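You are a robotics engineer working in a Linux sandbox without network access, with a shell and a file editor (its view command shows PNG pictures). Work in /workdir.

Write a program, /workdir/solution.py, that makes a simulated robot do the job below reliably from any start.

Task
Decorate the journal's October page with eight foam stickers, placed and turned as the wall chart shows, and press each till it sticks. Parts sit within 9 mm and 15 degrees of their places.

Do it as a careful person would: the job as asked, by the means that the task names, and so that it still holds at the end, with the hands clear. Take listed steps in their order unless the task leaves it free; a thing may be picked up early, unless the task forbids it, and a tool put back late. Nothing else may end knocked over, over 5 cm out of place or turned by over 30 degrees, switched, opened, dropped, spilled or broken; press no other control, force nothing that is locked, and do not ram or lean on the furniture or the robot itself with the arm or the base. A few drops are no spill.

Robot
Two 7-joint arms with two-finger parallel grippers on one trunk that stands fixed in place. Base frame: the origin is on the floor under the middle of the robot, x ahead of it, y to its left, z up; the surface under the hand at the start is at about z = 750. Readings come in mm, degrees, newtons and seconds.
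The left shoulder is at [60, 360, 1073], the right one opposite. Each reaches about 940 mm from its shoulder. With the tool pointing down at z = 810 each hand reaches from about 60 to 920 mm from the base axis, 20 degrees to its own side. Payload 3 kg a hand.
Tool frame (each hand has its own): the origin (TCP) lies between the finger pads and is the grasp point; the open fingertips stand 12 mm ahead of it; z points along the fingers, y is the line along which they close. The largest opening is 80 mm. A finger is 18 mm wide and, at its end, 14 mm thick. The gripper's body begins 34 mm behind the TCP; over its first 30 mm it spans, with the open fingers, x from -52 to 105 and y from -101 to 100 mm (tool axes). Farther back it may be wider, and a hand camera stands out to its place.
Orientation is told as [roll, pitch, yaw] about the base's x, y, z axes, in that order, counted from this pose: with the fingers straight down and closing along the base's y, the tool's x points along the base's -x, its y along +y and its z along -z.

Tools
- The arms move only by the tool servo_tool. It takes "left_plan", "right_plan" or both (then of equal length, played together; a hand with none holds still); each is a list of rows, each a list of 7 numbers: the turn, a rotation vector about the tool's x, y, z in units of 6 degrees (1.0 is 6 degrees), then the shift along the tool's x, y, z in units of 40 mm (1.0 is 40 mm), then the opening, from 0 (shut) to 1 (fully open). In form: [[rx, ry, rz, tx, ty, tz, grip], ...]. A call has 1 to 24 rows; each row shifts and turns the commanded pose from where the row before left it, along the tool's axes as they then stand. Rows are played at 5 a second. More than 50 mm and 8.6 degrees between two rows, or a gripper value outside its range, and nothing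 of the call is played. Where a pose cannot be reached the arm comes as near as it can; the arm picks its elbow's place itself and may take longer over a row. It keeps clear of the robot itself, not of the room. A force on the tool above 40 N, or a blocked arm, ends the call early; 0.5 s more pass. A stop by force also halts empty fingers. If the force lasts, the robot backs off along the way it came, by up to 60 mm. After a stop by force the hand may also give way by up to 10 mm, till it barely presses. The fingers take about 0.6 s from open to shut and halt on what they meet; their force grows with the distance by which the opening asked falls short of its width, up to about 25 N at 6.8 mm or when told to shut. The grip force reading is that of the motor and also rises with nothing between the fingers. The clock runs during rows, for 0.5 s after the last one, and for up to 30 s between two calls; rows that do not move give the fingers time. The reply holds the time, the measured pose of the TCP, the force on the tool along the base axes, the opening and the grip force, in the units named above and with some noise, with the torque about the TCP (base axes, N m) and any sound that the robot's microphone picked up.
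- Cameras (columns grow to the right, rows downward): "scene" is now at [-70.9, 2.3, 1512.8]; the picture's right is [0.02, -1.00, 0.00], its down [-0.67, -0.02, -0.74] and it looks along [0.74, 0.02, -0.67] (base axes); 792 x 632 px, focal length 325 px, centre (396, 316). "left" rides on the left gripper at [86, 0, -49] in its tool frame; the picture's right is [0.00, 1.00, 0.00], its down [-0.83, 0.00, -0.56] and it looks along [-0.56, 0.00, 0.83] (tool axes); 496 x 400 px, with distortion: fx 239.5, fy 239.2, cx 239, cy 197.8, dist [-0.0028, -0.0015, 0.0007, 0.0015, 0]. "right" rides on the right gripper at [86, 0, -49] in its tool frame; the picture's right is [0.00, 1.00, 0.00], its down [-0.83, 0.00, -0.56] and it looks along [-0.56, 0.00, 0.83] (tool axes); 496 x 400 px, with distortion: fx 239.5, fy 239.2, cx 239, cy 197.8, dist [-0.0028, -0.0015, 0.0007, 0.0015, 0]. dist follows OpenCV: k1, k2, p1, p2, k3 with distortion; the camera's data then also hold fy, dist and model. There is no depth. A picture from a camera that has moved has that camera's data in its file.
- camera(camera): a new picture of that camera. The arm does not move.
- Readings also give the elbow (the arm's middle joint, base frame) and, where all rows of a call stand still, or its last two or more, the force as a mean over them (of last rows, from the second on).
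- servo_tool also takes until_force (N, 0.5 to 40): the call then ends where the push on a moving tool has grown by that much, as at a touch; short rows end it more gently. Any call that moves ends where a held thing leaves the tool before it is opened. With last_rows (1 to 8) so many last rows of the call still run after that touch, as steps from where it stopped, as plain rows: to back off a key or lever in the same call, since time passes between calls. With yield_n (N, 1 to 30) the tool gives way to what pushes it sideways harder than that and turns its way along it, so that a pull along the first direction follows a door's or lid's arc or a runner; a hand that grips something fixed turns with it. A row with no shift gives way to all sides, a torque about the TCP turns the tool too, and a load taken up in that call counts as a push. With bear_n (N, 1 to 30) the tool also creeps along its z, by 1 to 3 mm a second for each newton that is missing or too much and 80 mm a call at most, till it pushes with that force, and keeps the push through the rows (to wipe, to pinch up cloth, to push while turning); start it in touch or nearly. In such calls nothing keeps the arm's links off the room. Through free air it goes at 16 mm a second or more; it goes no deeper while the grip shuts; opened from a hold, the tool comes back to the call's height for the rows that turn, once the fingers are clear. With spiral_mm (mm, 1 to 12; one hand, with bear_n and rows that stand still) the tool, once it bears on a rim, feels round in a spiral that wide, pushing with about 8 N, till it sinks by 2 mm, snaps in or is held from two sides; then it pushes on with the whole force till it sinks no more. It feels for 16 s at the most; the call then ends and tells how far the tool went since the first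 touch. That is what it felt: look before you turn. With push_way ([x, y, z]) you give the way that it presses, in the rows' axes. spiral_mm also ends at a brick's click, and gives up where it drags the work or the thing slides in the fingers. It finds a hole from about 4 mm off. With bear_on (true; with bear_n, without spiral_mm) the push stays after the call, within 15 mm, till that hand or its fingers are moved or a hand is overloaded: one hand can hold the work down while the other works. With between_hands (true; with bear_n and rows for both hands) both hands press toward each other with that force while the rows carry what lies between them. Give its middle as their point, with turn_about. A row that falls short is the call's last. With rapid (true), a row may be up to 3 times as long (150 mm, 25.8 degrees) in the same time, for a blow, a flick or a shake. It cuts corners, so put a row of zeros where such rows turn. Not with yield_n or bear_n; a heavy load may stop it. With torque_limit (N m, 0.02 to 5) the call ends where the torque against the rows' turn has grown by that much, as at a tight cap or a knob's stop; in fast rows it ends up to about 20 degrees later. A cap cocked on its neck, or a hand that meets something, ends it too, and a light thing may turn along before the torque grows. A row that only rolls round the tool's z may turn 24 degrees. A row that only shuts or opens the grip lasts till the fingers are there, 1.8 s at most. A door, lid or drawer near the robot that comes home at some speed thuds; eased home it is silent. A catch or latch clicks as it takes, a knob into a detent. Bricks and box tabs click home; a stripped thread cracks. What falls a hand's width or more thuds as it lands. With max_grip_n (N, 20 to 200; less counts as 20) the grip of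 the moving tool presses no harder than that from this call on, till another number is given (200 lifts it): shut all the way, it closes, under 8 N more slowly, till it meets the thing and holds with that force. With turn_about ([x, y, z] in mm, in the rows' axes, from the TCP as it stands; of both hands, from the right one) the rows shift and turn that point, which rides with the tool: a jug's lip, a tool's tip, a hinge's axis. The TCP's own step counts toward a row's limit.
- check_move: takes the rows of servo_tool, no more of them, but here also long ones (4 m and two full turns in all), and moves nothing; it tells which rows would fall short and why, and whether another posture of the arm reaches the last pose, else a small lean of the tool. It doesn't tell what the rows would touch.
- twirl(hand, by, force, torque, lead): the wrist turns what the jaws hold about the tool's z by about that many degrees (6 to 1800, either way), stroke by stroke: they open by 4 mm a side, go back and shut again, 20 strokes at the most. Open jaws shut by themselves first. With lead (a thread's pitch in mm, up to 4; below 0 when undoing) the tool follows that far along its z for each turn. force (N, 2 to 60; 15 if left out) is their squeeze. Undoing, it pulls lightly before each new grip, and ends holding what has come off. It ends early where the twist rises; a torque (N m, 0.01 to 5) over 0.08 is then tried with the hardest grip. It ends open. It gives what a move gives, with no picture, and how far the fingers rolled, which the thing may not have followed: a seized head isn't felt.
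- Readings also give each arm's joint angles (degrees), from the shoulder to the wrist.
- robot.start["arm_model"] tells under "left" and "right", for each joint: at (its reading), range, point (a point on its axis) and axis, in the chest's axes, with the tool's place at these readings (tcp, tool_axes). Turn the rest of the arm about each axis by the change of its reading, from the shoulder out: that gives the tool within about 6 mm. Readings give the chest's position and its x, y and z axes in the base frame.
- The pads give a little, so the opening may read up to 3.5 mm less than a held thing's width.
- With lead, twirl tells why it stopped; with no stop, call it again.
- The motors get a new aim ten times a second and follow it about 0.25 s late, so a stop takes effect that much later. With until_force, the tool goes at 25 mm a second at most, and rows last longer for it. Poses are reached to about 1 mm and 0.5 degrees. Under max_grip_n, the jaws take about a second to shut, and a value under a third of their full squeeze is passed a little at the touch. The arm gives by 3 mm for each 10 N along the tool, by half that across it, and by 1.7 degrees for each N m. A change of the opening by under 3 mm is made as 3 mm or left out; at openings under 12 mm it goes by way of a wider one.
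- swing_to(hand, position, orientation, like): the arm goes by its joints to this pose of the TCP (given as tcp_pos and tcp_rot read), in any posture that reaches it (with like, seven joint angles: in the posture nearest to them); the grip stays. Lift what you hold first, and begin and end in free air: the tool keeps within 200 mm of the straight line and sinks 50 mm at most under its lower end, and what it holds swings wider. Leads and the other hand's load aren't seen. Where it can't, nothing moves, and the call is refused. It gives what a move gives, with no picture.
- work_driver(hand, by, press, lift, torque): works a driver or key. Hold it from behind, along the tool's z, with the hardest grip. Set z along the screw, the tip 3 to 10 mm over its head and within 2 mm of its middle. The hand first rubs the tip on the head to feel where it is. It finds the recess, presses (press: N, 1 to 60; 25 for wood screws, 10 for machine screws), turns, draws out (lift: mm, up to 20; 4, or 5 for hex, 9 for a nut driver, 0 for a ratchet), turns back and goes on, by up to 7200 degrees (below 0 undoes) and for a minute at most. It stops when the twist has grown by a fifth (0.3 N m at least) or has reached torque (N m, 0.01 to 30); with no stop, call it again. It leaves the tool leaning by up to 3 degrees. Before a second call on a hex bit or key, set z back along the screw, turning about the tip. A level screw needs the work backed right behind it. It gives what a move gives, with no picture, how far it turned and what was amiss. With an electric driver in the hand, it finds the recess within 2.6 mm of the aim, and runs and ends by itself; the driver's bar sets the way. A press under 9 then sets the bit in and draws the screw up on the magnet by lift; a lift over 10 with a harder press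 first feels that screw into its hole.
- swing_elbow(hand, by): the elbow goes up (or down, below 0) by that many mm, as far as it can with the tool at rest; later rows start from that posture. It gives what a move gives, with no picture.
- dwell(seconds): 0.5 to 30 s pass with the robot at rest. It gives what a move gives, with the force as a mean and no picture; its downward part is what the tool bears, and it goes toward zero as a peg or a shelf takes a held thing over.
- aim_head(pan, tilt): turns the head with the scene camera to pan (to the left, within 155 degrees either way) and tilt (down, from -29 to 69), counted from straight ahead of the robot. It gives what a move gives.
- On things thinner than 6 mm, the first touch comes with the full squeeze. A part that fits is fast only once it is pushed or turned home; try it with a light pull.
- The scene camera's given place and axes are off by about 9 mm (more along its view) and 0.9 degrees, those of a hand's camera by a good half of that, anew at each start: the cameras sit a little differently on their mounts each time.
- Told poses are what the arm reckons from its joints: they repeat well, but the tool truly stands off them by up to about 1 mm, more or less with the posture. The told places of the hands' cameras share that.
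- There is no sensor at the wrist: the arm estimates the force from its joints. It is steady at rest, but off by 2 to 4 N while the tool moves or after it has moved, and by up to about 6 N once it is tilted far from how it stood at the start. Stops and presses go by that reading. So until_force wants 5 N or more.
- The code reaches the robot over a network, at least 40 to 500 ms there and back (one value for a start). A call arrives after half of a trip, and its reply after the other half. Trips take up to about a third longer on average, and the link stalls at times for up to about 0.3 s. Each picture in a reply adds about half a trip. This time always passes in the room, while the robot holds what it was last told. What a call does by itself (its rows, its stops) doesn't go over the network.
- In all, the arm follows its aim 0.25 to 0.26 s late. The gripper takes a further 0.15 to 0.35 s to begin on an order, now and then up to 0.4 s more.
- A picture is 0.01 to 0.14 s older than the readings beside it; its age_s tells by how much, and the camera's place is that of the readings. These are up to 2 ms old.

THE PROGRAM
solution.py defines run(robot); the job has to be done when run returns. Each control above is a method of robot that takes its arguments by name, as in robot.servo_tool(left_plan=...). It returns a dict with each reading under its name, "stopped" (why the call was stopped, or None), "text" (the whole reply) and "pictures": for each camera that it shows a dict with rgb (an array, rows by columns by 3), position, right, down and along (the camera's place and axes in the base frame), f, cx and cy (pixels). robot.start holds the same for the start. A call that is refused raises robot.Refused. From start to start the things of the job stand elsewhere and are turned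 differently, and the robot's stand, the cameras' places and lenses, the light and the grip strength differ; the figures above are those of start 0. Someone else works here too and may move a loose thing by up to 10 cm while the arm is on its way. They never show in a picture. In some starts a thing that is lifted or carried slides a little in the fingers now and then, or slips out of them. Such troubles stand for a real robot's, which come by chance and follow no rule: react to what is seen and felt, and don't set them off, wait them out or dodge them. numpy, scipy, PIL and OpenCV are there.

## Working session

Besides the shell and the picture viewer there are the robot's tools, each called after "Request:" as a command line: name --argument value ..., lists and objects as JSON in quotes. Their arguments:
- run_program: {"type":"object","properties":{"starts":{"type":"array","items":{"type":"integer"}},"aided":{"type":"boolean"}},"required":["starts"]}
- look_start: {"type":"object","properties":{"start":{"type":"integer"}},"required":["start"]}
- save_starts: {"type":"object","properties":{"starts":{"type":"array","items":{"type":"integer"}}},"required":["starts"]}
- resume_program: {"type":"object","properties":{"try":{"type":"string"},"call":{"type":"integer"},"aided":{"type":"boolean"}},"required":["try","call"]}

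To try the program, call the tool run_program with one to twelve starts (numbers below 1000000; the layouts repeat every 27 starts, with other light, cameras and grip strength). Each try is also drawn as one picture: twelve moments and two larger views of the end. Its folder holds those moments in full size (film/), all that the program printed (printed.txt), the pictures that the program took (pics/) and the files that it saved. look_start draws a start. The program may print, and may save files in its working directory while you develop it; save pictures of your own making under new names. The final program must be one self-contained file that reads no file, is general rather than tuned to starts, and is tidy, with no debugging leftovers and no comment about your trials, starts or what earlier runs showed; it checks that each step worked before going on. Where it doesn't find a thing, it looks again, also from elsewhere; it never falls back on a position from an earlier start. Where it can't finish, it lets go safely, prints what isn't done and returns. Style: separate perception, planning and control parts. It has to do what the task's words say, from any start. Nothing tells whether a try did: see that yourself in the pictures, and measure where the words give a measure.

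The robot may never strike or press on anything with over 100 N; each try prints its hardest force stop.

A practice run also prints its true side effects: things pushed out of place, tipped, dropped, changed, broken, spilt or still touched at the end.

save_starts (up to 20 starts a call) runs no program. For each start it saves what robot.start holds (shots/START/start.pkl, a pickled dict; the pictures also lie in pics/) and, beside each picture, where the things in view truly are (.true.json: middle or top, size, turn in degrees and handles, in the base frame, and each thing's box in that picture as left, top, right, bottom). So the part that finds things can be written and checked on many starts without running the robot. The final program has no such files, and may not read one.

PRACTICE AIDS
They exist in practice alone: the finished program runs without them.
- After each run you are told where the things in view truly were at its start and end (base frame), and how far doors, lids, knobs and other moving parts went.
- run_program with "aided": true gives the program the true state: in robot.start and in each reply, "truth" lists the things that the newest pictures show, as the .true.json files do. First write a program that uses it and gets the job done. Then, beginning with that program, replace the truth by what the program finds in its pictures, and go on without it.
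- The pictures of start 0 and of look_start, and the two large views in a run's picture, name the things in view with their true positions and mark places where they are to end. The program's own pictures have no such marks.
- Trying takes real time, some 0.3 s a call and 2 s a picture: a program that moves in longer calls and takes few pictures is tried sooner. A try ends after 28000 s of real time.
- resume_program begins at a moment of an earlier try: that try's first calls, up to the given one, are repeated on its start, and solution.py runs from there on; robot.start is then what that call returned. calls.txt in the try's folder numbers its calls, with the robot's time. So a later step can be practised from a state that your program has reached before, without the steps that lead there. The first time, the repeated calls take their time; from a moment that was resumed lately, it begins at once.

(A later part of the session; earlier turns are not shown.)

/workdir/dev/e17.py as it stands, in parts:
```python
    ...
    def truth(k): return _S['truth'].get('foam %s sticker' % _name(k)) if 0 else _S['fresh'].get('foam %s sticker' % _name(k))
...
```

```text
truly, parts that move: thermal printer design dial turns from -45 (shut) to 45 (open) degrees: -0 at the start, -0 to -0 on the way, -0 at the end; thermal printer power switch slides from 0 (shut) to 10 (open) mm: 0 at the start, 0 to 0 on the way, 0 at the end; print key slides from 0 (shut) to 2 (open) mm: -0 at the start, -0 to -0 on the way, -0 at the end; thermal printer lid turns from 0 (shut) to 105 (open) degrees: -0 at the start, -0 to -0 on the way, -0 at the end; sticker sheet fold turns from 0 (shut) to 70 (open) degrees: 0 at the start, 0 to 0 on the way, 0 at the end; sticker pack end flap turns from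 0 (shut) to 178 (open) degrees: -0 at the start, -0 to -0 on the way, -0 at the end; sticker sheet fold turns from 0 (shut) to 70 (open) degrees: -0 at the start, -0 to -0 on the way, -0 at the end; sticker sheet fold turns from 0 (shut) to 70 (open) degrees: 0 at the start, 0 to 0 on the way, 0 at the end
Done: the sticker for 28 mm from the page's left and 30 mm from its top, off by 1.5 mm and 0 degrees.
Done: the sticker for 77 mm from the page's left and 24 mm from its top, off by 0.5 mm and 4 degrees.
Done: the sticker for 120 mm from the page's left and 33 mm from its top, off by 4.0 mm and 6 degrees.
Done: the sticker for 119 mm from the page's left and 99 mm from its top, off by 1.3 mm and 3 degrees.
Done: the sticker for 19 mm from the page's left and 135 mm from its top, off by 2.0 mm and 0 degrees.
Done: the sticker for 23 mm from the page's left and 183 mm from its top, off by 0.6 mm and 1 degrees.
Done: the sticker for 68 mm from the page's left and 185 mm from its top, off by 2.6 mm and 2 degrees.
Done: the sticker for 117 mm from the page's left and 180 mm from its top, off by 1.3 mm and 1 degrees.

start 1094: the program ran to its end; ended at 1193 s after 550 calls; force stops 0; side effects: none; picture: runs/028_start1094/film.png
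truly, at the start (base frame, mm): foam ice cream sticker middle [851.0, 14.0, 780.0], turned -89.0 degrees; foam donut sticker middle [721.0, 67.0, 780.0], turned -89.0 degrees; foam ice lolly sticker middle [781.0, 68.0, 780.0], turned -89.0 degrees; foam macaron sticker middle [849.0, 70.0, 780.0], turned -89.0 degrees; foam cupcake sticker middle [724.0, -45.0, 780.0], turned -89.0 degrees; foam cheesecake sticker middle [783.0, 12.0, 780.0], turned -89.0 degrees; foam chocolate cake sticker middle [784.0, -44.0, 780.0], turned -89.0 degrees; foam strawberry sticker middle [723.0, 11.0, 780.0], turned -89.0 degrees; magenta gel pen cap middle [658.0, 203.0, 885.0], turned 67.0 degrees; pink highlighter cap middle [675.0, 235.0, 866.0], turned 77.0 degrees; black fineliner cap middle [669.0, 179.0, 879.0], turned 64.0 degrees; grey fineliner cap middle [704.0, 247.0, 879.0], turned 170.0 degrees; blue fineliner cap middle [693.0, 168.0, 879.0], turned 82.0 degrees; magenta gel pen middle [668.0, 204.0, 827.0], turned 67.0 degrees; mint highlighter cap middle [728.0, 225.0, 866.0], turned 119.0 degrees; lilac highlighter cap middle [724.0, 185.0, 866.0], turned 78.0 degrees
truly, at the end (base frame, mm): foam ice cream sticker middle [877.0, 12.0, 765.0], turned -93.0 degrees; foam donut sticker middle [672.0, 323.0, 759.0], turned -91.0 degrees; foam ice lolly sticker middle [665.0, 281.0, 759.0], turned -113.0 degrees; foam macaron sticker middle [598.0, 281.0, 759.0], turned -92.0 degrees; foam cupcake sticker middle [513.0, 374.0, 759.0], turned -69.0 degrees; foam cheesecake sticker middle [510.0, 328.0, 759.0], turned -88.0 degrees; foam chocolate cake sticker middle [516.0, 282.0, 759.0], turned -109.0 degrees; foam strawberry sticker middle [559.0, 377.0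, 759.0], turned -88.0 degrees; macaron sticker middle [562.0, 579.0, 761.0], turned -91.0 degrees; sticker sheet fold middle [572.0, 613.0, 761.0], turned to 0.0 degrees (shut 0.0, open 70.0); ice cream sticker middle [617.0, 586.0, 758.0], turned -94.0 degrees; sticker book cover middle [570.0, 595.0, 757.0], turned to -0.0 degrees (shut 0.0, open 175.0); tracker page fold middle [588.0, 522.0, 758.0], turned to 0.9 degrees (shut 0.0, open 60.0); clear sticker sheet middle [618.0, 610.0, 758.0], turned -94.0 degrees; sticker book middle [570.0, 595.0, 753.0], turned -94.0 degrees; sticker pack middle [633.0, 609.0, 757.0], turned -94.0 degrees
truly, parts that move: sticker sheet fold turns from 0 (shut) to 70 (open) degrees: 0 at the start, 0 to 0 on the way, 0 at the end; thermal printer power switch slides from 0 (shut) to 10 (open) mm: 0 at the start, 0 to 0 on the way, 0 at the end; sticker pack end flap turns from 0 (shut) to 178 (open) degrees: -0 at the start, -0 to -0 on the way, -0 at the end; sticker book cover turns from 0 (shut) to 175 (open) degrees: -0 at the start, -0 to -0 on the way, -0 at the end; sticker sheet fold turns from 0 (shut) to 70 (open) degrees: -0 at the start, -0 to -0 on the way, -0 at the end; tracker page fold turns from 0 (shut) to 60 (open) degrees: 0.9 at the start, 0 to 0.9 on the way, 0.9 at the end; thermal printer design dial turns from -45 (shut) to 45 (open) degrees: -0 at the start, -0 to -0 on the way, -0 at the end; thermal printer lid turns from 0 (shut) to 105 (open) degrees: -0 at the start, -0 to -0 on the way, -0 at the end
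Not done: the sticker for 28 mm from the page's left and 30 mm from its top: no grip on it is within reach and clear of other things.
Done: the sticker for 77 mm from the page's left and 24 mm from its top, off by 0.2 mm and 1 degrees.
Done: the sticker for 120 mm from the page's left and 33 mm from its top, off by 1.1 mm and 4 degrees.
Done: the sticker for 119 mm from the page's left and 99 mm from its top, off by 1.2 mm and 3 degrees.
Done: the sticker for 19 mm from the page's left and 135 mm from its top, off by 2.4 mm and 1 degrees.
Done: the sticker for 23 mm from the page's left and 183 mm from its top, off by 0.3 mm and 0 degrees.
Done: the sticker for 68 mm from the page's left and 185 mm from its top, off by 1.0 mm and 1 degrees.
Done: the sticker for 117 mm from the page's left and 180 mm from its top, off by 0.6 mm and 1 degrees.
```

```bash
cd /workdir && for d in runs/028_*; do echo "${d##*/} $(head -1 $d/fin.txt) | $(sed -n 2p $d/fin.txt | cut -c1-150)"; done; cat dev/brief.py; for s in 1020 1025 1094; do echo == $s; grep -nE "plan |!! (lay|pick|hunt|topple|transfer)|locate ice|STOP.*force| grip " runs/028_start$s/log.txt | head -24 | cut -c1-210; done
```

```text
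028_start1017 t 869 moves [2, 1, 2, 1, 1, 2, 1, 1] | page moved [-17.4   0.2] 0.1  ice c 0.1 donut 0.2 ice l 0.2 macar 0.1 straw 0.1 cupca 0.1 chees 0.1 choco 0.2
028_start1018 t 902 moves [2, 2, 2, 2, 1, 1, 1, 1] | page moved [-17.5  -0.3] 0.1  ice c 0.0 donut 0.0 ice l 0.0 macar 0.0 straw 0.1 cupca 0.1 chees 0.1 choco 0.1
028_start1019 t 1360 moves [2, 2, 2, 1, 1, 2, 3, 1] | page moved [-17.5   0.9] 0.1  ice c 0.0 donut 0.1 ice l 0.1 macar 0.1 straw 0.1 cupca 0.1 chees 0.1 choco 0.1
028_start1020 t 1888 moves [3, 3, 2, 1, 1, 1, 8, 1] | page moved [-17.8  -0.3] 0.1  donut 0.1 ice l 0.1 macar 0.1 straw 0.1 cupca 0.1 chees 0.1 choco 0.1
028_start1021 t 904 moves [2, 2, 2, 2, 1, 1, 1, 1] | page moved [-19.9  -0.6] -0.1  ice c 0.1 donut 0.2 ice l 0.2 macar 0.1 straw 0.1 cupca 0.1 chees 0.1 choco 0.1
028_start1022 t 972 moves [2, 3, 2, 2, 1, 2, 1, 1] | page moved [-18.   0.] 0.1  ice c 0.2 donut 0.2 ice l 0.2 macar 0.2 straw 0.1 cupca 0.2 chees 0.1 choco 0.3
028_start1023 t 901 moves [2, 3, 2, 1, 1, 1, 1, 1] | page moved [-17.6  -1.2] 0.4  ice c 0.2 donut 0.2 ice l 0.2 macar 0.1 straw 0.1 cupca 0.2 chees 0.1 choco 0.2
028_start1024 t 1322 moves [2, 2, 2, 1, 1, 2, 5, 1] | page moved [-18.1   0.4] -0.2  ice c 0.1 donut 0.1 ice l 0.1 macar 0.0 straw 0.0 cupca 0.0 chees 0.1 choco 0.0
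028_start1025 t 2164 moves [12, 3, 2, 2, 1, 2, 1, 1] | page moved [-18.5   0.7] 0.3  donut 0.1 ice l 0.1 macar 0.1 straw 0.1 cupca 0.1 chees 0.0 choco 0.1
028_start1026 t 901 moves [2, 1, 2, 1, 1, 2, 1, 1] | page moved [-19.4   0.3] -0.2  ice c 0.1 donut 0.2 ice l 0.2 macar 0.1 straw 0.1 cupca 0.2 chees 0.2 choco 0.2
028_start1089 t 1478 moves [2, 4, 2, 9, 1, 2, 1, 1] | page moved [-18.4   0.1] 0.3  ice c 0.3 donut 0.3 ice l 0.3 macar 0.2 straw 0.1 cupca 0.2 chees 0.3
028_start1094 t 1150 moves [2, 1, 2, 2, 1, 1, 1, 2] | page moved [-17.7  -0.3] 0.6  donut 0.2 ice l 0.2 macar 0.2 straw 0.2 cupca 0.2 chees 0.2 choco 0.2
import sys,re
# short log: plans, grips, failures
keep=('plan ','grip ','!!','STOP','grip_as_held','locate','last_look','confirm','hunt','press_down','note_rack')
pat=sys.argv[2] if len(sys.argv)>2 else None
t0,t1=(float(sys.argv[3]),float(sys.argv[4])) if len(sys.argv)>4 else (0,1e9)
for l in open(sys.argv[1]):
    t=float(l.split()[0])
    if not t0<=t<=t1: continue
    l=re.sub(r' +',' ',l.rstrip()); l=re.sub(r' elbow \[.*?\]','',l); l=l.replace('err(hand axes)','err')
    if (pat and re.search(pat,l)) or (not pat and any(k in l for k in keep)): print(l[:200])
== 1020
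8:  81.5 c46       locate ice cream -> (825.9 -4.1 782.0 -7.1) off [352.85 6.58] TRUE (825.9 -4.9 782.0 -7.0) tilt 0 err(hand axes) [ 0.3 -0.6] -0
10:  81.5 c46        plan [[3.43 right <x-3.6 y-8.8 yaw60 t-20 d5.0 o48.4 w45.4 c1.9>] (540.3 240.7 761.0 -0.6)]
14: 100.2 c52           grip 45.35 6.00 -> True right pose [819.2 -13.8 788.1  52.9 -19.9] F [-1.4 -0.9 -0.3] open 40.5 asked 39.4 sq 6.6 elbow [  6  73  30  54 -24  40 -23] z1092
17: 104.4 c54          !! lay Failure the right arm was stopped: stopped in row 7 (right hand): the held thing left the tool; the commanded pose is now the measured one
18: 104.4 c54        !! transfer Failure the right arm was stopped: stopped in row 7 (right hand): the held thing left the tool; the commanded pose is now the measured one
22: 307.3 c127       !! hunt Impasse it wasn't found
29: 321.2 c132       plan [[2.66 left <x0.4 y-1.7 yaw72 t0 d5.0 o35.7 w32.7 c1.4>] (540.5 256.7 761.0 -0.6)]
33: 342.9 c139          grip 32.71 6.00 -> True left pose [689.   40.1 786.7  75.4   0.2] F [ 2.3 -0.5  0.6] open 27.6 asked 26.7 sq 4.8 elbow [ 16  50  13  86 -14  44 110] z1211
41: 370.3 c154       plan [[0.23 left <x-0.5 y-0.2 yaw294 t0 d0.0 o28.8 w28.8 c0.2>] None]
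46: 390.3 c162          grip 28.81 4.50 -> True left pose [541.4 262.4 770.1 -68.3  -0. ] F [0.7 0.4 0.1] open 24.8 asked 24.3 sq 3.6 elbow [-13  28  20 135 -29  19 -35] z1313
49: 393.6 c164         !! lay Failure the left arm was stopped: stopped in row 6 (left hand): the held thing left the tool; the commanded pose is now the measured one
50: 393.6 c164       !! transfer Failure the left arm was stopped: stopped in row 6 (left hand): the held thing left the tool; the commanded pose is now the measured one
57: 410.1 c175       plan [[0.83 left <x-0.5 y-0.2 yaw294 t0 d0.0 o28.8 w28.8 c0.2>] None]
62: 424.6 c182          grip 28.81 4.50 -> True left pose [579.1 260.2 769.9 -63.6   0.2] F [1.8 0.1 1.4] open 25.1 asked 24.3 sq 3.0 elbow [-13  32  21 128 -29  24 -32] z1298
71: 453.6 c198      locate ice lolly -> (747.8 42.6 782.0 23.3) off [199.54 23.67] TRUE (749.4 43.1 782.0 24.0) tilt 0 err(hand axes) [ 0.9 -1.3] -1
73: 453.6 c198       plan [[0.83 left <x0.3 y-2.1 yaw54 t0 d5.0 o35.2 w32.1 c-0.8>] (547.1 250.8 761.0 -0.3)]
77: 475.4 c205          grip 32.11 6.00 -> True left pose [749.3  41.4 786.4  76.9  -0.1] F [ 2.3 -0.8  1.6] open 27.4 asked 26.1 sq 5.6 elbow [ 20  60   6  66  -6  53 104] z1157
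83: 505.9 c220      locate ice lolly -> (550.2 253.3 761.0 -1.1) off [129.19 0.69] TRUE (549.7 254.5 761.0 -1.0) tilt 0 err(hand axes) [-0.7 -1.2] -0
85: 505.9 c220       plan [[6.19 left <x-2.0 y1.3 yaw294 t-25 d0.0 o28.9 w28.1 c4.4>] None]
90: 524.0 c227          grip 28.08 4.50 -> True left pose [548.8 253.8 772.5 -67.6 -25. ] F [1.8 0.7 0.4] open 23.7 asked 23.6 sq 4.8 elbow [-39  38  41 141  -9   0 -64] z1281
96: 548.1 c240      locate ice lolly -> (675.4 227.0 761.0 -3.8) off [1.55 3.40] TRUE (677.6 228.6 761.0 -4.0) tilt 0 err(hand axes) [ 0.6 -2.6] 0
101: 553.9 c242       plan [[2.37 left <x0.6 y1.9 yaw282 t-14 d5.0 o46.9 w43.8 c1.2>] None]
105: 570.6 c248          grip 43.85 6.00 -> True left pose [815.7  48.6 787.8 -75.4 -14.4] F [1.9 0.1 1.9] open 38.5 asked 37.8 sq 6.4 elbow [  4  77  35  46 -26  55 -49] z1077
116: 604.2 c265       plan [[-0.47 left <x0.2 y1.5 yaw270 t0 d5.0 o34.0 w31.0 c-0.5>] None]
== 1025
8:  91.1 c43       locate ice cream -> (839.9 -78.7 782.0 -12.3) off [384.74 12.43] TRUE (839.9 -79.1 782.0 -12.0) tilt 0 err(hand axes) [ 0.2 -0.3] -0
10:  91.1 c43        plan [[2.19 right <x-4.3 y-9.9 yaw72 t-14 d5.0 o48.6 w45.5 c1.4>] (542.1 193.4 761.0 0.2)]
15: 113.5 c51           grip 45.47 6.00 -> False right pose [831.1 -88.9 788.7  59.6 -13.9] F [-0.2 -0.8  0.7] open 35.5 asked 36.3 sq 0.1 elbow [  2  72  28  52 -22  49 -36] z1097
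16: 113.5 c51          !! pick Failure the fingers didn't get hold of it
17: 113.5 c51        !! transfer Failure the fingers didn't get hold of it
22: 137.5 c62       locate ice cream -> (863.6 -74.2 761.7 -52.9 lean 0 18) off [391.17 53.01] TRUE (863.4 -75.3 763.0 -51.0) tilt 20 err(hand axes) [ 0.4 -1. ] -2
24: 137.5 c62        !! transfer Impasse no grip on it is within reach and clear of other things
30: 143.1 c65        plan [[1.95 right <x1.0 y-0.3 yaw72 t0 d5.0 o35.5 w32.5 c0.9>] (550.1 201.4 761.0 0.2)]
34: 162.8 c71           grip 32.54 6.00 -> True right pose [708.2 -21.4 786.2  70.8   0. ] F [0.4 0.2 1.8] open 27.4 asked 26.5 sq 3.7 elbow [ 10  57  23  77 -25  51 -30] z1179
42: 202.7 c88        plan [[0.97 left <x0.2 y-1.6 yaw294 t0 d0.0 o29.1 w29.1 c0.3>] None]
46: 229.9 c97           grip 29.05 4.50 -> True left pose [550.5 199.8 769.8 -67.1   0.1] F [-0.   0.1  2.5] open 25.3 asked 24.6 sq 2.5 elbow [-15  33  29 130 -39  25 -21] z1297
54: 257.7 c111       plan [[0.91 left <x-0.4 y-0.2 yaw294 t-8 d0.0 o29.1 w29.0 c0.5>] None]
58: 275.5 c118          grip 29.05 4.50 -> True left pose [686.9 222.7 771.2 -55.3  -8. ] F [-1.  -0.5  2.1] open 25.1 asked 24.5 sq 2.8 elbow [-16  46  27 107 -29  27 -26] z1240
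67: 309.5 c134      locate ice lolly -> (770.4 -24.7 782.0 18.0) off [223.98 17.66] TRUE (769.2 -23.7 782.0 18.0) tilt 0 err(hand axes) [-0.1  1.6] -0
69: 309.5 c134       plan [[0.17 right <x-1.1 y-4.5 yaw60 t-8 d5.0 o35.3 w32.3 c-0.6>] (550.3 200.6 761.0 0.3)]
73: 339.6 c143          grip 32.25 6.00 -> True right pose [768.5 -30.4 787.3  76.9  -8.1] F [-0.  -0.7  1.2] open 27.4 asked 26.3 sq 3.9 elbow [ 10  64  21  63 -17  50 -47] z1138
79: 380.0 c160      locate ice lolly -> (553.2 205.6 761.0 -1.9) off [127.35 1.77] TRUE (551.7 205.6 761.0 0.0) tilt 0 err(hand axes) [-1.4 -0.4] -2
81: 380.0 c160       plan [[6.31 left <x-1.9 y1.3 yaw294 t-25 d0.0 o28.7 w27.9 c4.4>] None]
85: 408.0 c169          grip 27.90 4.50 -> True left pose [550.9 205.  772.8 -66.7 -25.2] F [-0.6  1.9 -0.6] open 24.1 asked 23.4 sq 3.8 elbow [-26  36  40 139  22  -1 -84] z1289
91: 434.6 c182      locate ice lolly -> (679.7 179.3 761.0 -2.3) off [1.47 2.54] TRUE (677.7 180.7 761.0 -2.0) tilt 0 err(hand axes) [2.1 1.3] -0
96: 443.1 c185       plan [[10.32 right <x-3.1 y-0.0 yaw186 t20 d0.0 o25.0 w23.9 c2.9>] None]
102: 500.2 c203          grip 23.94 4.50 -> False right pose [834.4 -23.7 794.7 183.4  20.1] F [-0.6  0.1  1. ] open 16.0 asked 16.2 sq 0.0 elbow [   8   76   33   47  -51   47 -139] z1079
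103: 500.2 c203         !! pick Failure the fingers didn't get hold of it
104: 500.2 c203       !! transfer Failure the fingers didn't get hold of it
== 1094
8:  86.1 c43       locate ice cream -> (855.2 15.3 782.0 -8.9) off [399.05 8.94] TRUE (854.0 16.0 782.0 -9.0) tilt 0 err(hand axes) [-0.9  1. ] 0
10:  86.1 c43        plan [[16.31 left <x1.6 y0.1 yaw180 t32 d0.0 o42.2 w40.4 c4.1>] (541.0 296.0 761.0 60.0)]
16: 134.0 c57           grip 40.36 4.50 -> False left pose [ 856.4   15.   798.1 -189.    32.3] F [-0.2 -0.8  3.7] open 32.6 asked 32.7 sq 0.1 elbow [   3   81   43   48  -74   38 -134] z1059
17: 134.0 c57          !! pick Failure the fingers didn't get hold of it
18: 134.0 c57        !! transfer Failure the fingers didn't get hold of it
23: 155.9 c68       locate ice cream -> (854.3 15.1 782.0 -8.9) off [398.85 8.90] TRUE (854.0 16.0 782.0 -9.0) tilt 0 err(hand axes) [-0.4  0.8] 0
25: 155.9 c68        plan [[17.51 left <x6.3 y0.6 yaw168 t32 d0.0 o41.3 w41.3 c4.4>] (541.0 296.0 761.0 60.0)]
30: 175.1 c76           grip 41.26 4.50 -> False left pose [ 859.6   14.3  794.7 -200.8   31.9] F [-0.8 -1.1  0.3] open 32.8 asked 33.6 sq 0.0 elbow [   2   84   47   46  -69   35 -152] z1047
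31: 175.1 c76          !! pick Failure the fingers didn't get hold of it
32: 175.1 c76        !! transfer Failure the fingers didn't get hold of it
37: 196.9 c87       locate ice cream -> (880.0 13.3 766.1 -11.7 lean 4 37) off [412.32 11.76] TRUE (879.2 13.8 767.0 -13.0) tilt 38 err(hand axes) [-1.   0.2] 1
39: 196.9 c87        !! transfer Impasse no grip on it is within reach and clear of other things
45: 202.4 c90        plan [[3.46 left <x0.9 y-0.4 yaw246 t0 d5.0 o36.0 w33.0 c-0.1>] None]
49: 222.4 c96           grip 32.96 6.00 -> True left pose [ 721.9   65.4  786.3 -112.6   -0.3] F [ 0.6 -0.7  1.6] open 27.7 asked 27.0 sq 4.3 elbow [ -5  62  41  78 -45  54 -67] z1163
58: 262.1 c113      locate ice lolly -> (781.9 65.9 782.0 21.3) off [238.87 21.33] TRUE (780.4 66.2 782.0 21.0) tilt 0 err(hand axes) [-0.8  1.3] 0
60: 262.1 c113       plan [[0.18 left <x1.1 y-0.8 yaw240 t-8 d5.0 o35.2 w32.3 c-0.0>] (550.1 302.7 761.0 -60.0)]
64: 279.4 c119          grip 32.28 6.00 -> True left pose [782.1  63.5 786.7 -98.8  -8.2] F [-0.3 -2.1  0.9] open 27.4 asked 26.3 sq 4.5 elbow [ -3  74  45  57 -41  60 -64] z1101
70: 312.2 c134      locate ice lolly -> (551.6 302.4 761.0 -60.2) off [128.23 60.14] TRUE (551.1 302.3 761.0 -59.0) tilt 0 err(hand axes) [-0.5 -0.1] -1
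72: 312.2 c134       plan [[9.36 left <x-2.0 y1.3 yaw294 t-25 d0.0 o29.0 w28.1 c4.4>] None]
76: 331.2 c141          grip 28.14 4.50 -> True left pose [ 550.4  305.2  771.8 -125.4  -25.1] F [ 0.  -0.8 -0.2] open 24.1 asked 23.6 sq 3.3 elbow [ -60   55   57  124  -38   46 -102] z1214
82: 360.1 c154      locate ice lolly -> (678.6 280.5 761.0 -4.1) off [1.34 4.30] TRUE (677.7 279.6 761.0 -4.0) tilt 0 err(hand axes) [-0.4  1.2] -0
87: 367.9 c157       plan [[5.23 left <x-10.9 y0.0 yaw180 t20 d2.5 o26.5 w22.4 c3.6>] (550.4 295.0 761.0 60.2)]
91: 385.7 c163          grip 22.43 6.00 -> True left pose [ 836.9   68.   791.2 -179.1   19.9] F [ 0.6 -0.9  0.3] open 18.4 asked 16.4 sq 8.2 elbow [  -1   76   43   55  -64   48 -131] z1089
99: 418.6 c178       plan [[0.54 left <x-1.5 y0.0 yaw0 t-8 d0.0 o23.5 w23.5 c0.1>] None]
```

```bash
cd /workdir && sed -n 12,23p runs/028_start1020/log.txt | cut -c1-220; python3 - <<'EOF'
import json
for s,c0,c1 in ((1020,46,130),):
    for l in open(f'/workdir/runs/028_start{s}/truth.txt'):
        c,h,o,t=json.loads(l)
        if c0<=c<=c1 and 'foam ice cream sticker' in t: print(c,h,t['foam ice cream sticker'])
EOF
echo; grep -nE "ice cream|!! (lay|pick|topple)|STOP.*(force|block)" runs/028_start1025/log.txt | grep -vE "bring_to|last_look|hunt|transfer ice| lay left| lay right" | cut -c1-190 | sed -n 4,60p
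```

```text
  91.6 c49           last_look right ice cream [7.00 12.00] -> (824.3 -5.2 782.0 -7.1) TRUE (825.9 -4.9 782.0 -7.0) tilt 0 err(hand axes) [-1.2  1.1] -0
  97.2 c51           feel_down [819.6 -13.5 788.4  52.9 -20. ] 11.00 -> False right pose [819.2 -13.7 787.9  53.  -19.9] F [-1.  -0.5 -0.4] open 57.1 asked 57.4 sq 0.0 elbow [  6  73  30  54 -24  40 -24] z1092
 100.2 c52           grip 45.35 6.00 -> True right pose [819.2 -13.8 788.1  52.9 -19.9] F [-1.4 -0.9 -0.3] open 40.5 asked 39.4 sq 6.6 elbow [  6  73  30  54 -24  40 -23] z1092
 102.3 c53        lay right ice cream <x-3.6 y-8.8 yaw60 t-20 d5.0 o48.4 w45.4 c1.9> (-64.0 -36.0 4.0 0.0)
 104.4 c54          STOP stopped in row 7 (right hand): the held thing left the tool; the comma right pose [774.5 -14.8 892.5  52.8 -20. ] F [-1.1 -1.7 -0.5] open 38.6 asked 39.4 sq 0.1 elbow [  0  53  34  78 -25  38 -17
 104.4 c54          !! lay Failure the right arm was stopped: stopped in row 7 (right hand): the held thing left the tool; the commanded pose is now the measured one
 104.4 c54        !! transfer Failure the right arm was stopped: stopped in row 7 (right hand): the held thing left the tool; the commanded pose is now the measured one
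 104.4 c54      let_go
 114.7 c59       note_rack View (749.5 -3.2 778.0 3.4) -> None (747.9 -3.5 778.0 3.7) rails [-54.3   5.5  73.1]
 114.7 c59      hunt ice cream
 307.3 c127       !! hunt Impasse it wasn't found
 307.3 c127     !! locate Impasse it wasn't found
46 right [[823.0, -7.0, 780.0], -87.0, 0]
49 right [[823.0, -7.0, 780.0], -87.0, 0]
59 right [[769.0, 2.0, 777.0], -159.0, 134]
61 right [[769.0, 2.0, 777.0], -159.0, 134]
63 right [[769.0, 2.0, 777.0], -159.0, 134]
65 right [[769.0, 2.0, 777.0], -159.0, 134]
68 right [[769.0, 2.0, 777.0], -159.0, 134]
70 right [[769.0, 2.0, 777.0], -159.0, 134]
75 left [[769.0, 2.0, 777.0], -159.0, 134]
77 left [[769.0, 2.0, 777.0], -159.0, 134]
79 left [[769.0, 2.0, 777.0], -159.0, 134]
84 right [[769.0, 2.0, 777.0], -159.0, 134]
90 left [[769.0, 2.0, 777.0], -159.0, 134]
93 left [[769.0, 2.0, 777.0], -159.0, 134]
97 right [[769.0, 2.0, 777.0], -159.0, 134]
101 left [[769.0, 2.0, 777.0], -159.0, 134]
104 left [[769.0, 2.0, 777.0], -159.0, 134]
106 left [[769.0, 2.0, 777.0], -159.0, 134]
109 right [[769.0, 2.0, 777.0], -159.0, 134]
112 right [[769.0, 2.0, 777.0], -159.0, 134]
117 left [[769.0, 2.0, 777.0], -159.0, 134]
120 left [[769.0, 2.0, 777.0], -159.0, 134]
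123 left [[769.0, 2.0, 777.0], -159.0, 134]
127 left [[769.0, 2.0, 777.0], -159.0, 134]

22: 137.5 c62       locate ice cream -> (863.6 -74.2 761.7 -52.9 lean 0 18) off [391.17 53.01] TRUE (863.4 -75.3 763.0 -51.0) tilt 20 err(hand axes) [ 0.4 -1. ] -2
103: 500.2 c203         !! pick Failure the fingers didn't get hold of it
196: 907.2 c364      locate ice cream -> (866.0 -74.7 761.1 -52.8 lean 0 18) off [392.20 52.60] TRUE (864.4 -75.3 763.0 -51.0) tilt 19 err(hand axes) [-1.2 -1.1] -2
202: 911.5 c367      locate ice cream -> (866.1 -74.6 761.1 -52.8 lean 0 18) off [392.15 52.59] TRUE (864.4 -75.3 763.0 -51.0) tilt 19 err(hand axes) [-1.3 -1.3] -2
251:1098.5 c463      locate ice cream -> (865.8 -76.0 761.1 -52.5 lean 0 18) off [393.15 52.96] TRUE (864.4 -75.3 763.0 -51.0) tilt 19 err(hand axes) [-1.5 -0. ] -1
257:1102.8 c466      locate ice cream -> (865.6 -75.6 761.1 -52.5 lean 0 18) off [392.74 52.97] TRUE (864.4 -75.3 763.0 -51.0) tilt 19 err(hand axes) [-1.2 -0.3] -1
263:1107.1 c469      locate ice cream -> (865.7 -75.8 761.1 -52.5 lean 0 18) off [392.94 52.96] TRUE (864.4 -75.3 763.0 -51.0) tilt 19 err(hand axes) [-1.4 -0.2] -1
266:1107.1 c469       pick right ice cream <x-1.6 y-4.4 yaw246 t20 d0.0 o49.2 w45.1 c2.9>
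269:1143.0 c480         !! pick Failure a finger came down on something
275:1164.1 c491      locate ice cream -> (864.5 -72.1 761.2 -53.6 lean -0 17) off [389.07 54.08] TRUE (864.4 -73.4 762.0 -52.0) tilt 18 err(hand axes) [-0.4 -1.3] -2
278:1164.1 c491       pick right ice cream <x-1.6 y-4.4 yaw246 t20 d0.0 o48.9 w45.1 c2.9>
281:1182.7 c499         !! pick Failure a finger came down on something
287:1204.5 c510      locate ice cream -> (864.5 -71.9 761.0 -53.7 lean -1 17) off [388.93 54.24] TRUE (864.4 -73.4 762.0 -52.0) tilt 17 err(hand axes) [-0.5 -1.5] -2
290:1204.5 c510       pick right ice cream <x-1.6 y-4.4 yaw246 t20 d0.0 o48.9 w45.1 c2.9>
292:1218.6 c516         STOP stopped in row 24 (right hand): the force on the tool passed its limit right pose [860.3 -72.5 773.3 192.4  19.8] F [1.5 0.2 1.7] open 59.5 asked 57.9 sq 0.2 elb
294:1222.2 c518         !! pick Failure a finger came down on something
300:1243.6 c529      locate ice cream -> (864.7 -71.9 760.9 -53.8 lean -0 16) off [389.07 54.29] TRUE (864.4 -73.4 762.0 -52.0) tilt 17 err(hand axes) [-0.6 -1.4] -2
303:1243.6 c529       pick right ice cream <x-1.6 y-4.4 yaw246 t20 d0.0 o48.8 w45.1 c2.9>
306:1262.0 c537         !! pick Failure a finger came down on something
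312:1283.5 c548      locate ice cream -> (864.6 -71.6 760.6 -53.8 lean 0 16) off [388.78 54.33] TRUE (864.4 -73.4 762.0 -52.0) tilt 17 err(hand axes) [-0.6 -1.7] -2
315:1283.5 c548       pick right ice cream <x-1.6 y-4.4 yaw246 t20 d0.0 o48.6 w45.1 c2.9>
318:1301.3 c556         !! pick Failure a finger came down on something
324:1323.0 c567      locate ice cream -> (864.7 -71.7 760.6 -53.8 lean 0 16) off [388.82 54.33] TRUE (864.4 -73.4 762.0 -52.0) tilt 17 err(hand axes) [-0.6 -1.6] -2
371:1508.9 c662      locate ice cream -> (865.6 -73.8 760.3 -53.5 lean 0 16) off [390.47 54.14] TRUE (864.4 -73.4 762.0 -52.0) tilt 17 err(hand axes) [-1.3  0.1] -1
377:1513.2 c665      locate ice cream -> (865.6 -73.9 760.3 -53.5 lean 0 16) off [390.54 54.14] TRUE (864.4 -73.4 762.0 -52.0) tilt 17 err(hand axes) [-1.3  0.1] -1
383:1517.5 c668      locate ice cream -> (865.7 -73.7 760.3 -53.5 lean 0 16) off [390.33 54.17] TRUE (864.4 -73.4 762.0 -52.0) tilt 17 err(hand axes) [-1.3 -0.1] -1
386:1517.5 c668       pick right ice cream <x-2.3 y-4.1 yaw252 t20 d0.0 o48.8 w45.4 c4.5>
389:1553.8 c680         !! pick Failure a finger came down on something
395:1574.5 c691      locate ice cream -> (864.1 -70.1 760.3 -54.6 lean -0 15) off [386.43 55.28] TRUE (864.4 -71.5 762.0 -53.0) tilt 16 err(hand axes) [-0.2 -1.4] -2
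398:1574.5 c691       pick right ice cream <x-3.3 y-4.3 yaw264 t20 d0.0 o48.6 w45.6 c6.8>
401:1589.6 c701         !! pick Failure a finger came down on something
407:1610.6 c712      locate ice cream -> (864.4 -70.2 760.5 -54.6 lean -0 15) off [386.66 55.24] TRUE (864.4 -71.5 762.0 -53.0) tilt 16 err(hand axes) [-0.3 -1.2] -2
410:1610.6 c712       pick right ice cream <x-3.3 y-4.3 yaw264 t20 d0.0 o48.7 w45.6 c6.8>
413:1625.5 c722         !! pick Failure a finger came down on something
419:1646.5 c733      locate ice cream -> (864.6 -70.3 760.5 -54.6 lean -1 16) off [386.85 55.23] TRUE (864.4 -71.5 762.0 -53.0) tilt 16 err(hand axes) [-0.5 -1.1] -2
422:1646.5 c733       pick right ice cream <x-2.3 y-4.1 yaw252 t20 d0.0 o48.8 w45.4 c4.5>
425:1665.5 c741         !! pick Failure a finger came down on something
431:1687.2 c752      locate ice cream -> (864.3 -69.7 760.3 -55.0 lean -0 15) off [386.15 55.71] TRUE (864.4 -71.5 762.0 -54.0) tilt 16 err(hand axes) [-0.5 -1.8] -1
434:1687.2 c752       pick right ice cream <x-2.3 y-4.1 yaw252 t20 d0.0 o48.6 w45.4 c4.5>
437:1706.9 c760         !! pick Failure a finger came down on something
443:1728.7 c771      locate ice cream -> (864.5 -69.9 760.7 -54.9 lean -1 16) off [386.45 55.57] TRUE (864.4 -71.5 762.0 -54.0) tilt 16 err(hand axes) [-0.6 -1.5] -1
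490:1908.6 c862      locate ice cream -> (865.4 -72.0 760.4 -54.9 lean -1 16) off [388.79 55.80] TRUE (864.4 -71.5 762.0 -54.0) tilt 16 err(hand axes) [-1.1  0.2] -1
496:1912.9 c865      locate ice cream -> (865.2 -72.0 760.4 -54.8 lean -1 16) off [388.72 55.68] TRUE (864.4 -71.5 762.0 -54.0) tilt 16 err(hand axes) [-0.9  0.3] -1
502:1917.3 c868      locate ice cream -> (865.2 -72.0 760.4 -54.8 lean -1 16) off [388.72 55.71] TRUE (864.4 -71.5 762.0 -54.0) tilt 16 err(hand axes) [-0.9  0.3] -1
505:1917.3 c868       pick right ice cream <x-2.3 y-4.1 yaw252 t20 d0.0 o48.9 w45.4 c4.5>
508:1952.3 c879         !! pick Failure a finger came down on something
514:1973.8 c890      locate ice cream -> (864.5 -69.6 760.3 -55.0 lean -1 15) off [386.22 55.90] TRUE (864.4 -71.5 762.0 -54.0) tilt 16 err(hand axes) [-0.6 -1.8] -1
```

```bash
cd /workdir && cat dev/picof.py dev/mont.py; python3 dev/picof.py runs/028_start1025 43 48 62; python3 dev/picof.py runs/028_start1020 59 61 63;  python3 dev/picof.py runs/028_start1094 43 87; sed -n 8,22p runs/028_start1025/log.txt | cut -c1-220
```

```text
import sys,glob,os
# picof.py rundir call...  -> picture files of these camera calls
d=sys.argv[1]
calls=[int(l.split()[0]) for l in open(d+'/calls.txt') if l.split()[-1]=='camera']
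pics=sorted((f for f in glob.glob(d+'/pics/*.png') if '/000_' not in f),key=lambda f:int(os.path.basename(f).split('_')[0]))
print(' '.join(pics[calls.index(int(c))] for c in sys.argv[2:]))
import sys, pickle, cv2, numpy as np
def load(p):
    if p.endswith('.pkl'): return cv2.cvtColor(pickle.load(open(p,'rb'))['rgb'], cv2.COLOR_RGB2BGR)
    return cv2.imread(p)
out, cols, sc = sys.argv[1], int(sys.argv[2]), float(sys.argv[3])
ims=[]
for p in sys.argv[4:]:
    im=load(p)
    if im.shape[:2]==(400,496): im=im[::-1,::-1]
    im=cv2.resize(im,None,fx=sc,fy=sc,interpolation=cv2.INTER_CUBIC if sc>=1 else cv2.INTER_AREA)
    cv2.putText(im,p.split('/')[-1],(4,14),0,0.45,(0,255,255),1)
    ims.append(im)
H=max(i.shape[0] for i in ims); W=max(i.shape[1] for i in ims)
rows=(len(ims)+cols-1)//cols
g=np.zeros((rows*H,cols*W,3),np.uint8)
for k,i in enumerate(ims): g[k//cols*H:k//cols*H+i.shape[0],k%cols*W:k%cols*W+i.shape[1]]=i
cv2.imwrite(out,g)
runs/028_start1020/pics/076_right.png runs/028_start1020/pics/078_right.png runs/028_start1020/pics/081_right.png
runs/028_start1094/pics/055_left.png runs/028_start1094/pics/112_left.png
  91.1 c43       locate ice cream -> (839.9 -78.7 782.0 -12.3) off [384.74 12.43] TRUE (839.9 -79.1 782.0 -12.0) tilt 0 err(hand axes) [ 0.2 -0.3] -0
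  91.1 c43      transfer ice cream 25.00
  91.1 c43        plan [[2.19 right <x-4.3 y-9.9 yaw72 t-14 d5.0 o48.6 w45.5 c1.4>] (542.1 193.4 761.0 0.2)]
  91.1 c43        pick right ice cream <x-4.3 y-9.9 yaw72 t-14 d5.0 o48.6 w45.5 c1.4>
 101.1 c46           last_look right ice cream [7.00 12.00] -> (836.7 -80.3 782.0 -12.3) TRUE (839.9 -79.1 782.0 -12.0) tilt 0 err(hand axes) [-2.6  2.2] -0
 106.9 c48           feel_down [830.4 -89.  787.8  59.7 -14. ] 11.00 -> False right pose [831.5 -89.  788.2  59.9 -13.9] F [ 0.  -1.1  0.8] open 56.8 asked 57.6 sq 0.0 elbow [  3  73  28  51 -22  49 -36] z1096
 108.9 c49          STOP stopped in row 1 (right hand): the held thing left the tool; the comma right pose [831.1 -88.9 788.7  59.6 -13.9] F [ 0.  -0.9  0.7] open 38.6 asked 39.5 sq 0.0 elbow [  2  72  28  52 -22  49 -36
 113.5 c51           grip 45.47 6.00 -> False right pose [831.1 -88.9 788.7  59.6 -13.9] F [-0.2 -0.8  0.7] open 35.5 asked 36.3 sq 0.1 elbow [  2  72  28  52 -22  49 -36] z1097
 113.5 c51          !! pick Failure the fingers didn't get hold of it
 113.5 c51        !! transfer Failure the fingers didn't get hold of it
 113.5 c51      let_go
 125.6 c56       note_rack View (764.1 -70.9 778.0 -1.8) -> None (763.7 -70.7 778.0 -1.8) rails [-54.1   5.7  72.9]
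 125.6 c56      hunt ice cream
 137.5 c62         confirm tint (865.4 -75.0 754.0 -52.3) -> (863.6 -74.2 761.2 -52.9 lean 0 18) 
 137.5 c62       locate ice cream -> (863.6 -74.2 761.7 -52.9 lean 0 18) off [391.17 53.01] TRUE (863.4 -75.3 763.0 -51.0) tilt 20 err(hand axes) [ 0.4 -1. ] -2Traceback (most recent call last):
  File "/workdir/dev/picof.py", line 6, in <module>
    print(' '.join(pics[calls.index(int(c))] for c in sys.argv[2:]))
          ~~~~~~~~^^^^^^^^^^^^^^^^^^^^^^^^^^^^^^^^^^^^^^^^^^^^^^^^^
  File "/workdir/dev/picof.py", line 6, in <genexpr>
    print(' '.join(pics[calls.index(int(c))] for c in sys.argv[2:]))
                        ~~~~~~~~~~~^^^^^^^^
ValueError: 48 is not in list
```

```bash
cd /workdir && python3 dev/mont.py view/m1.png 3 1.25 $(python3 dev/picof.py runs/028_start1025 43 46 62) $(python3 dev/picof.py runs/028_start1020 59 63) $(python3 dev/picof.py runs/028_start1094 43)
```

```text
(no output)
```

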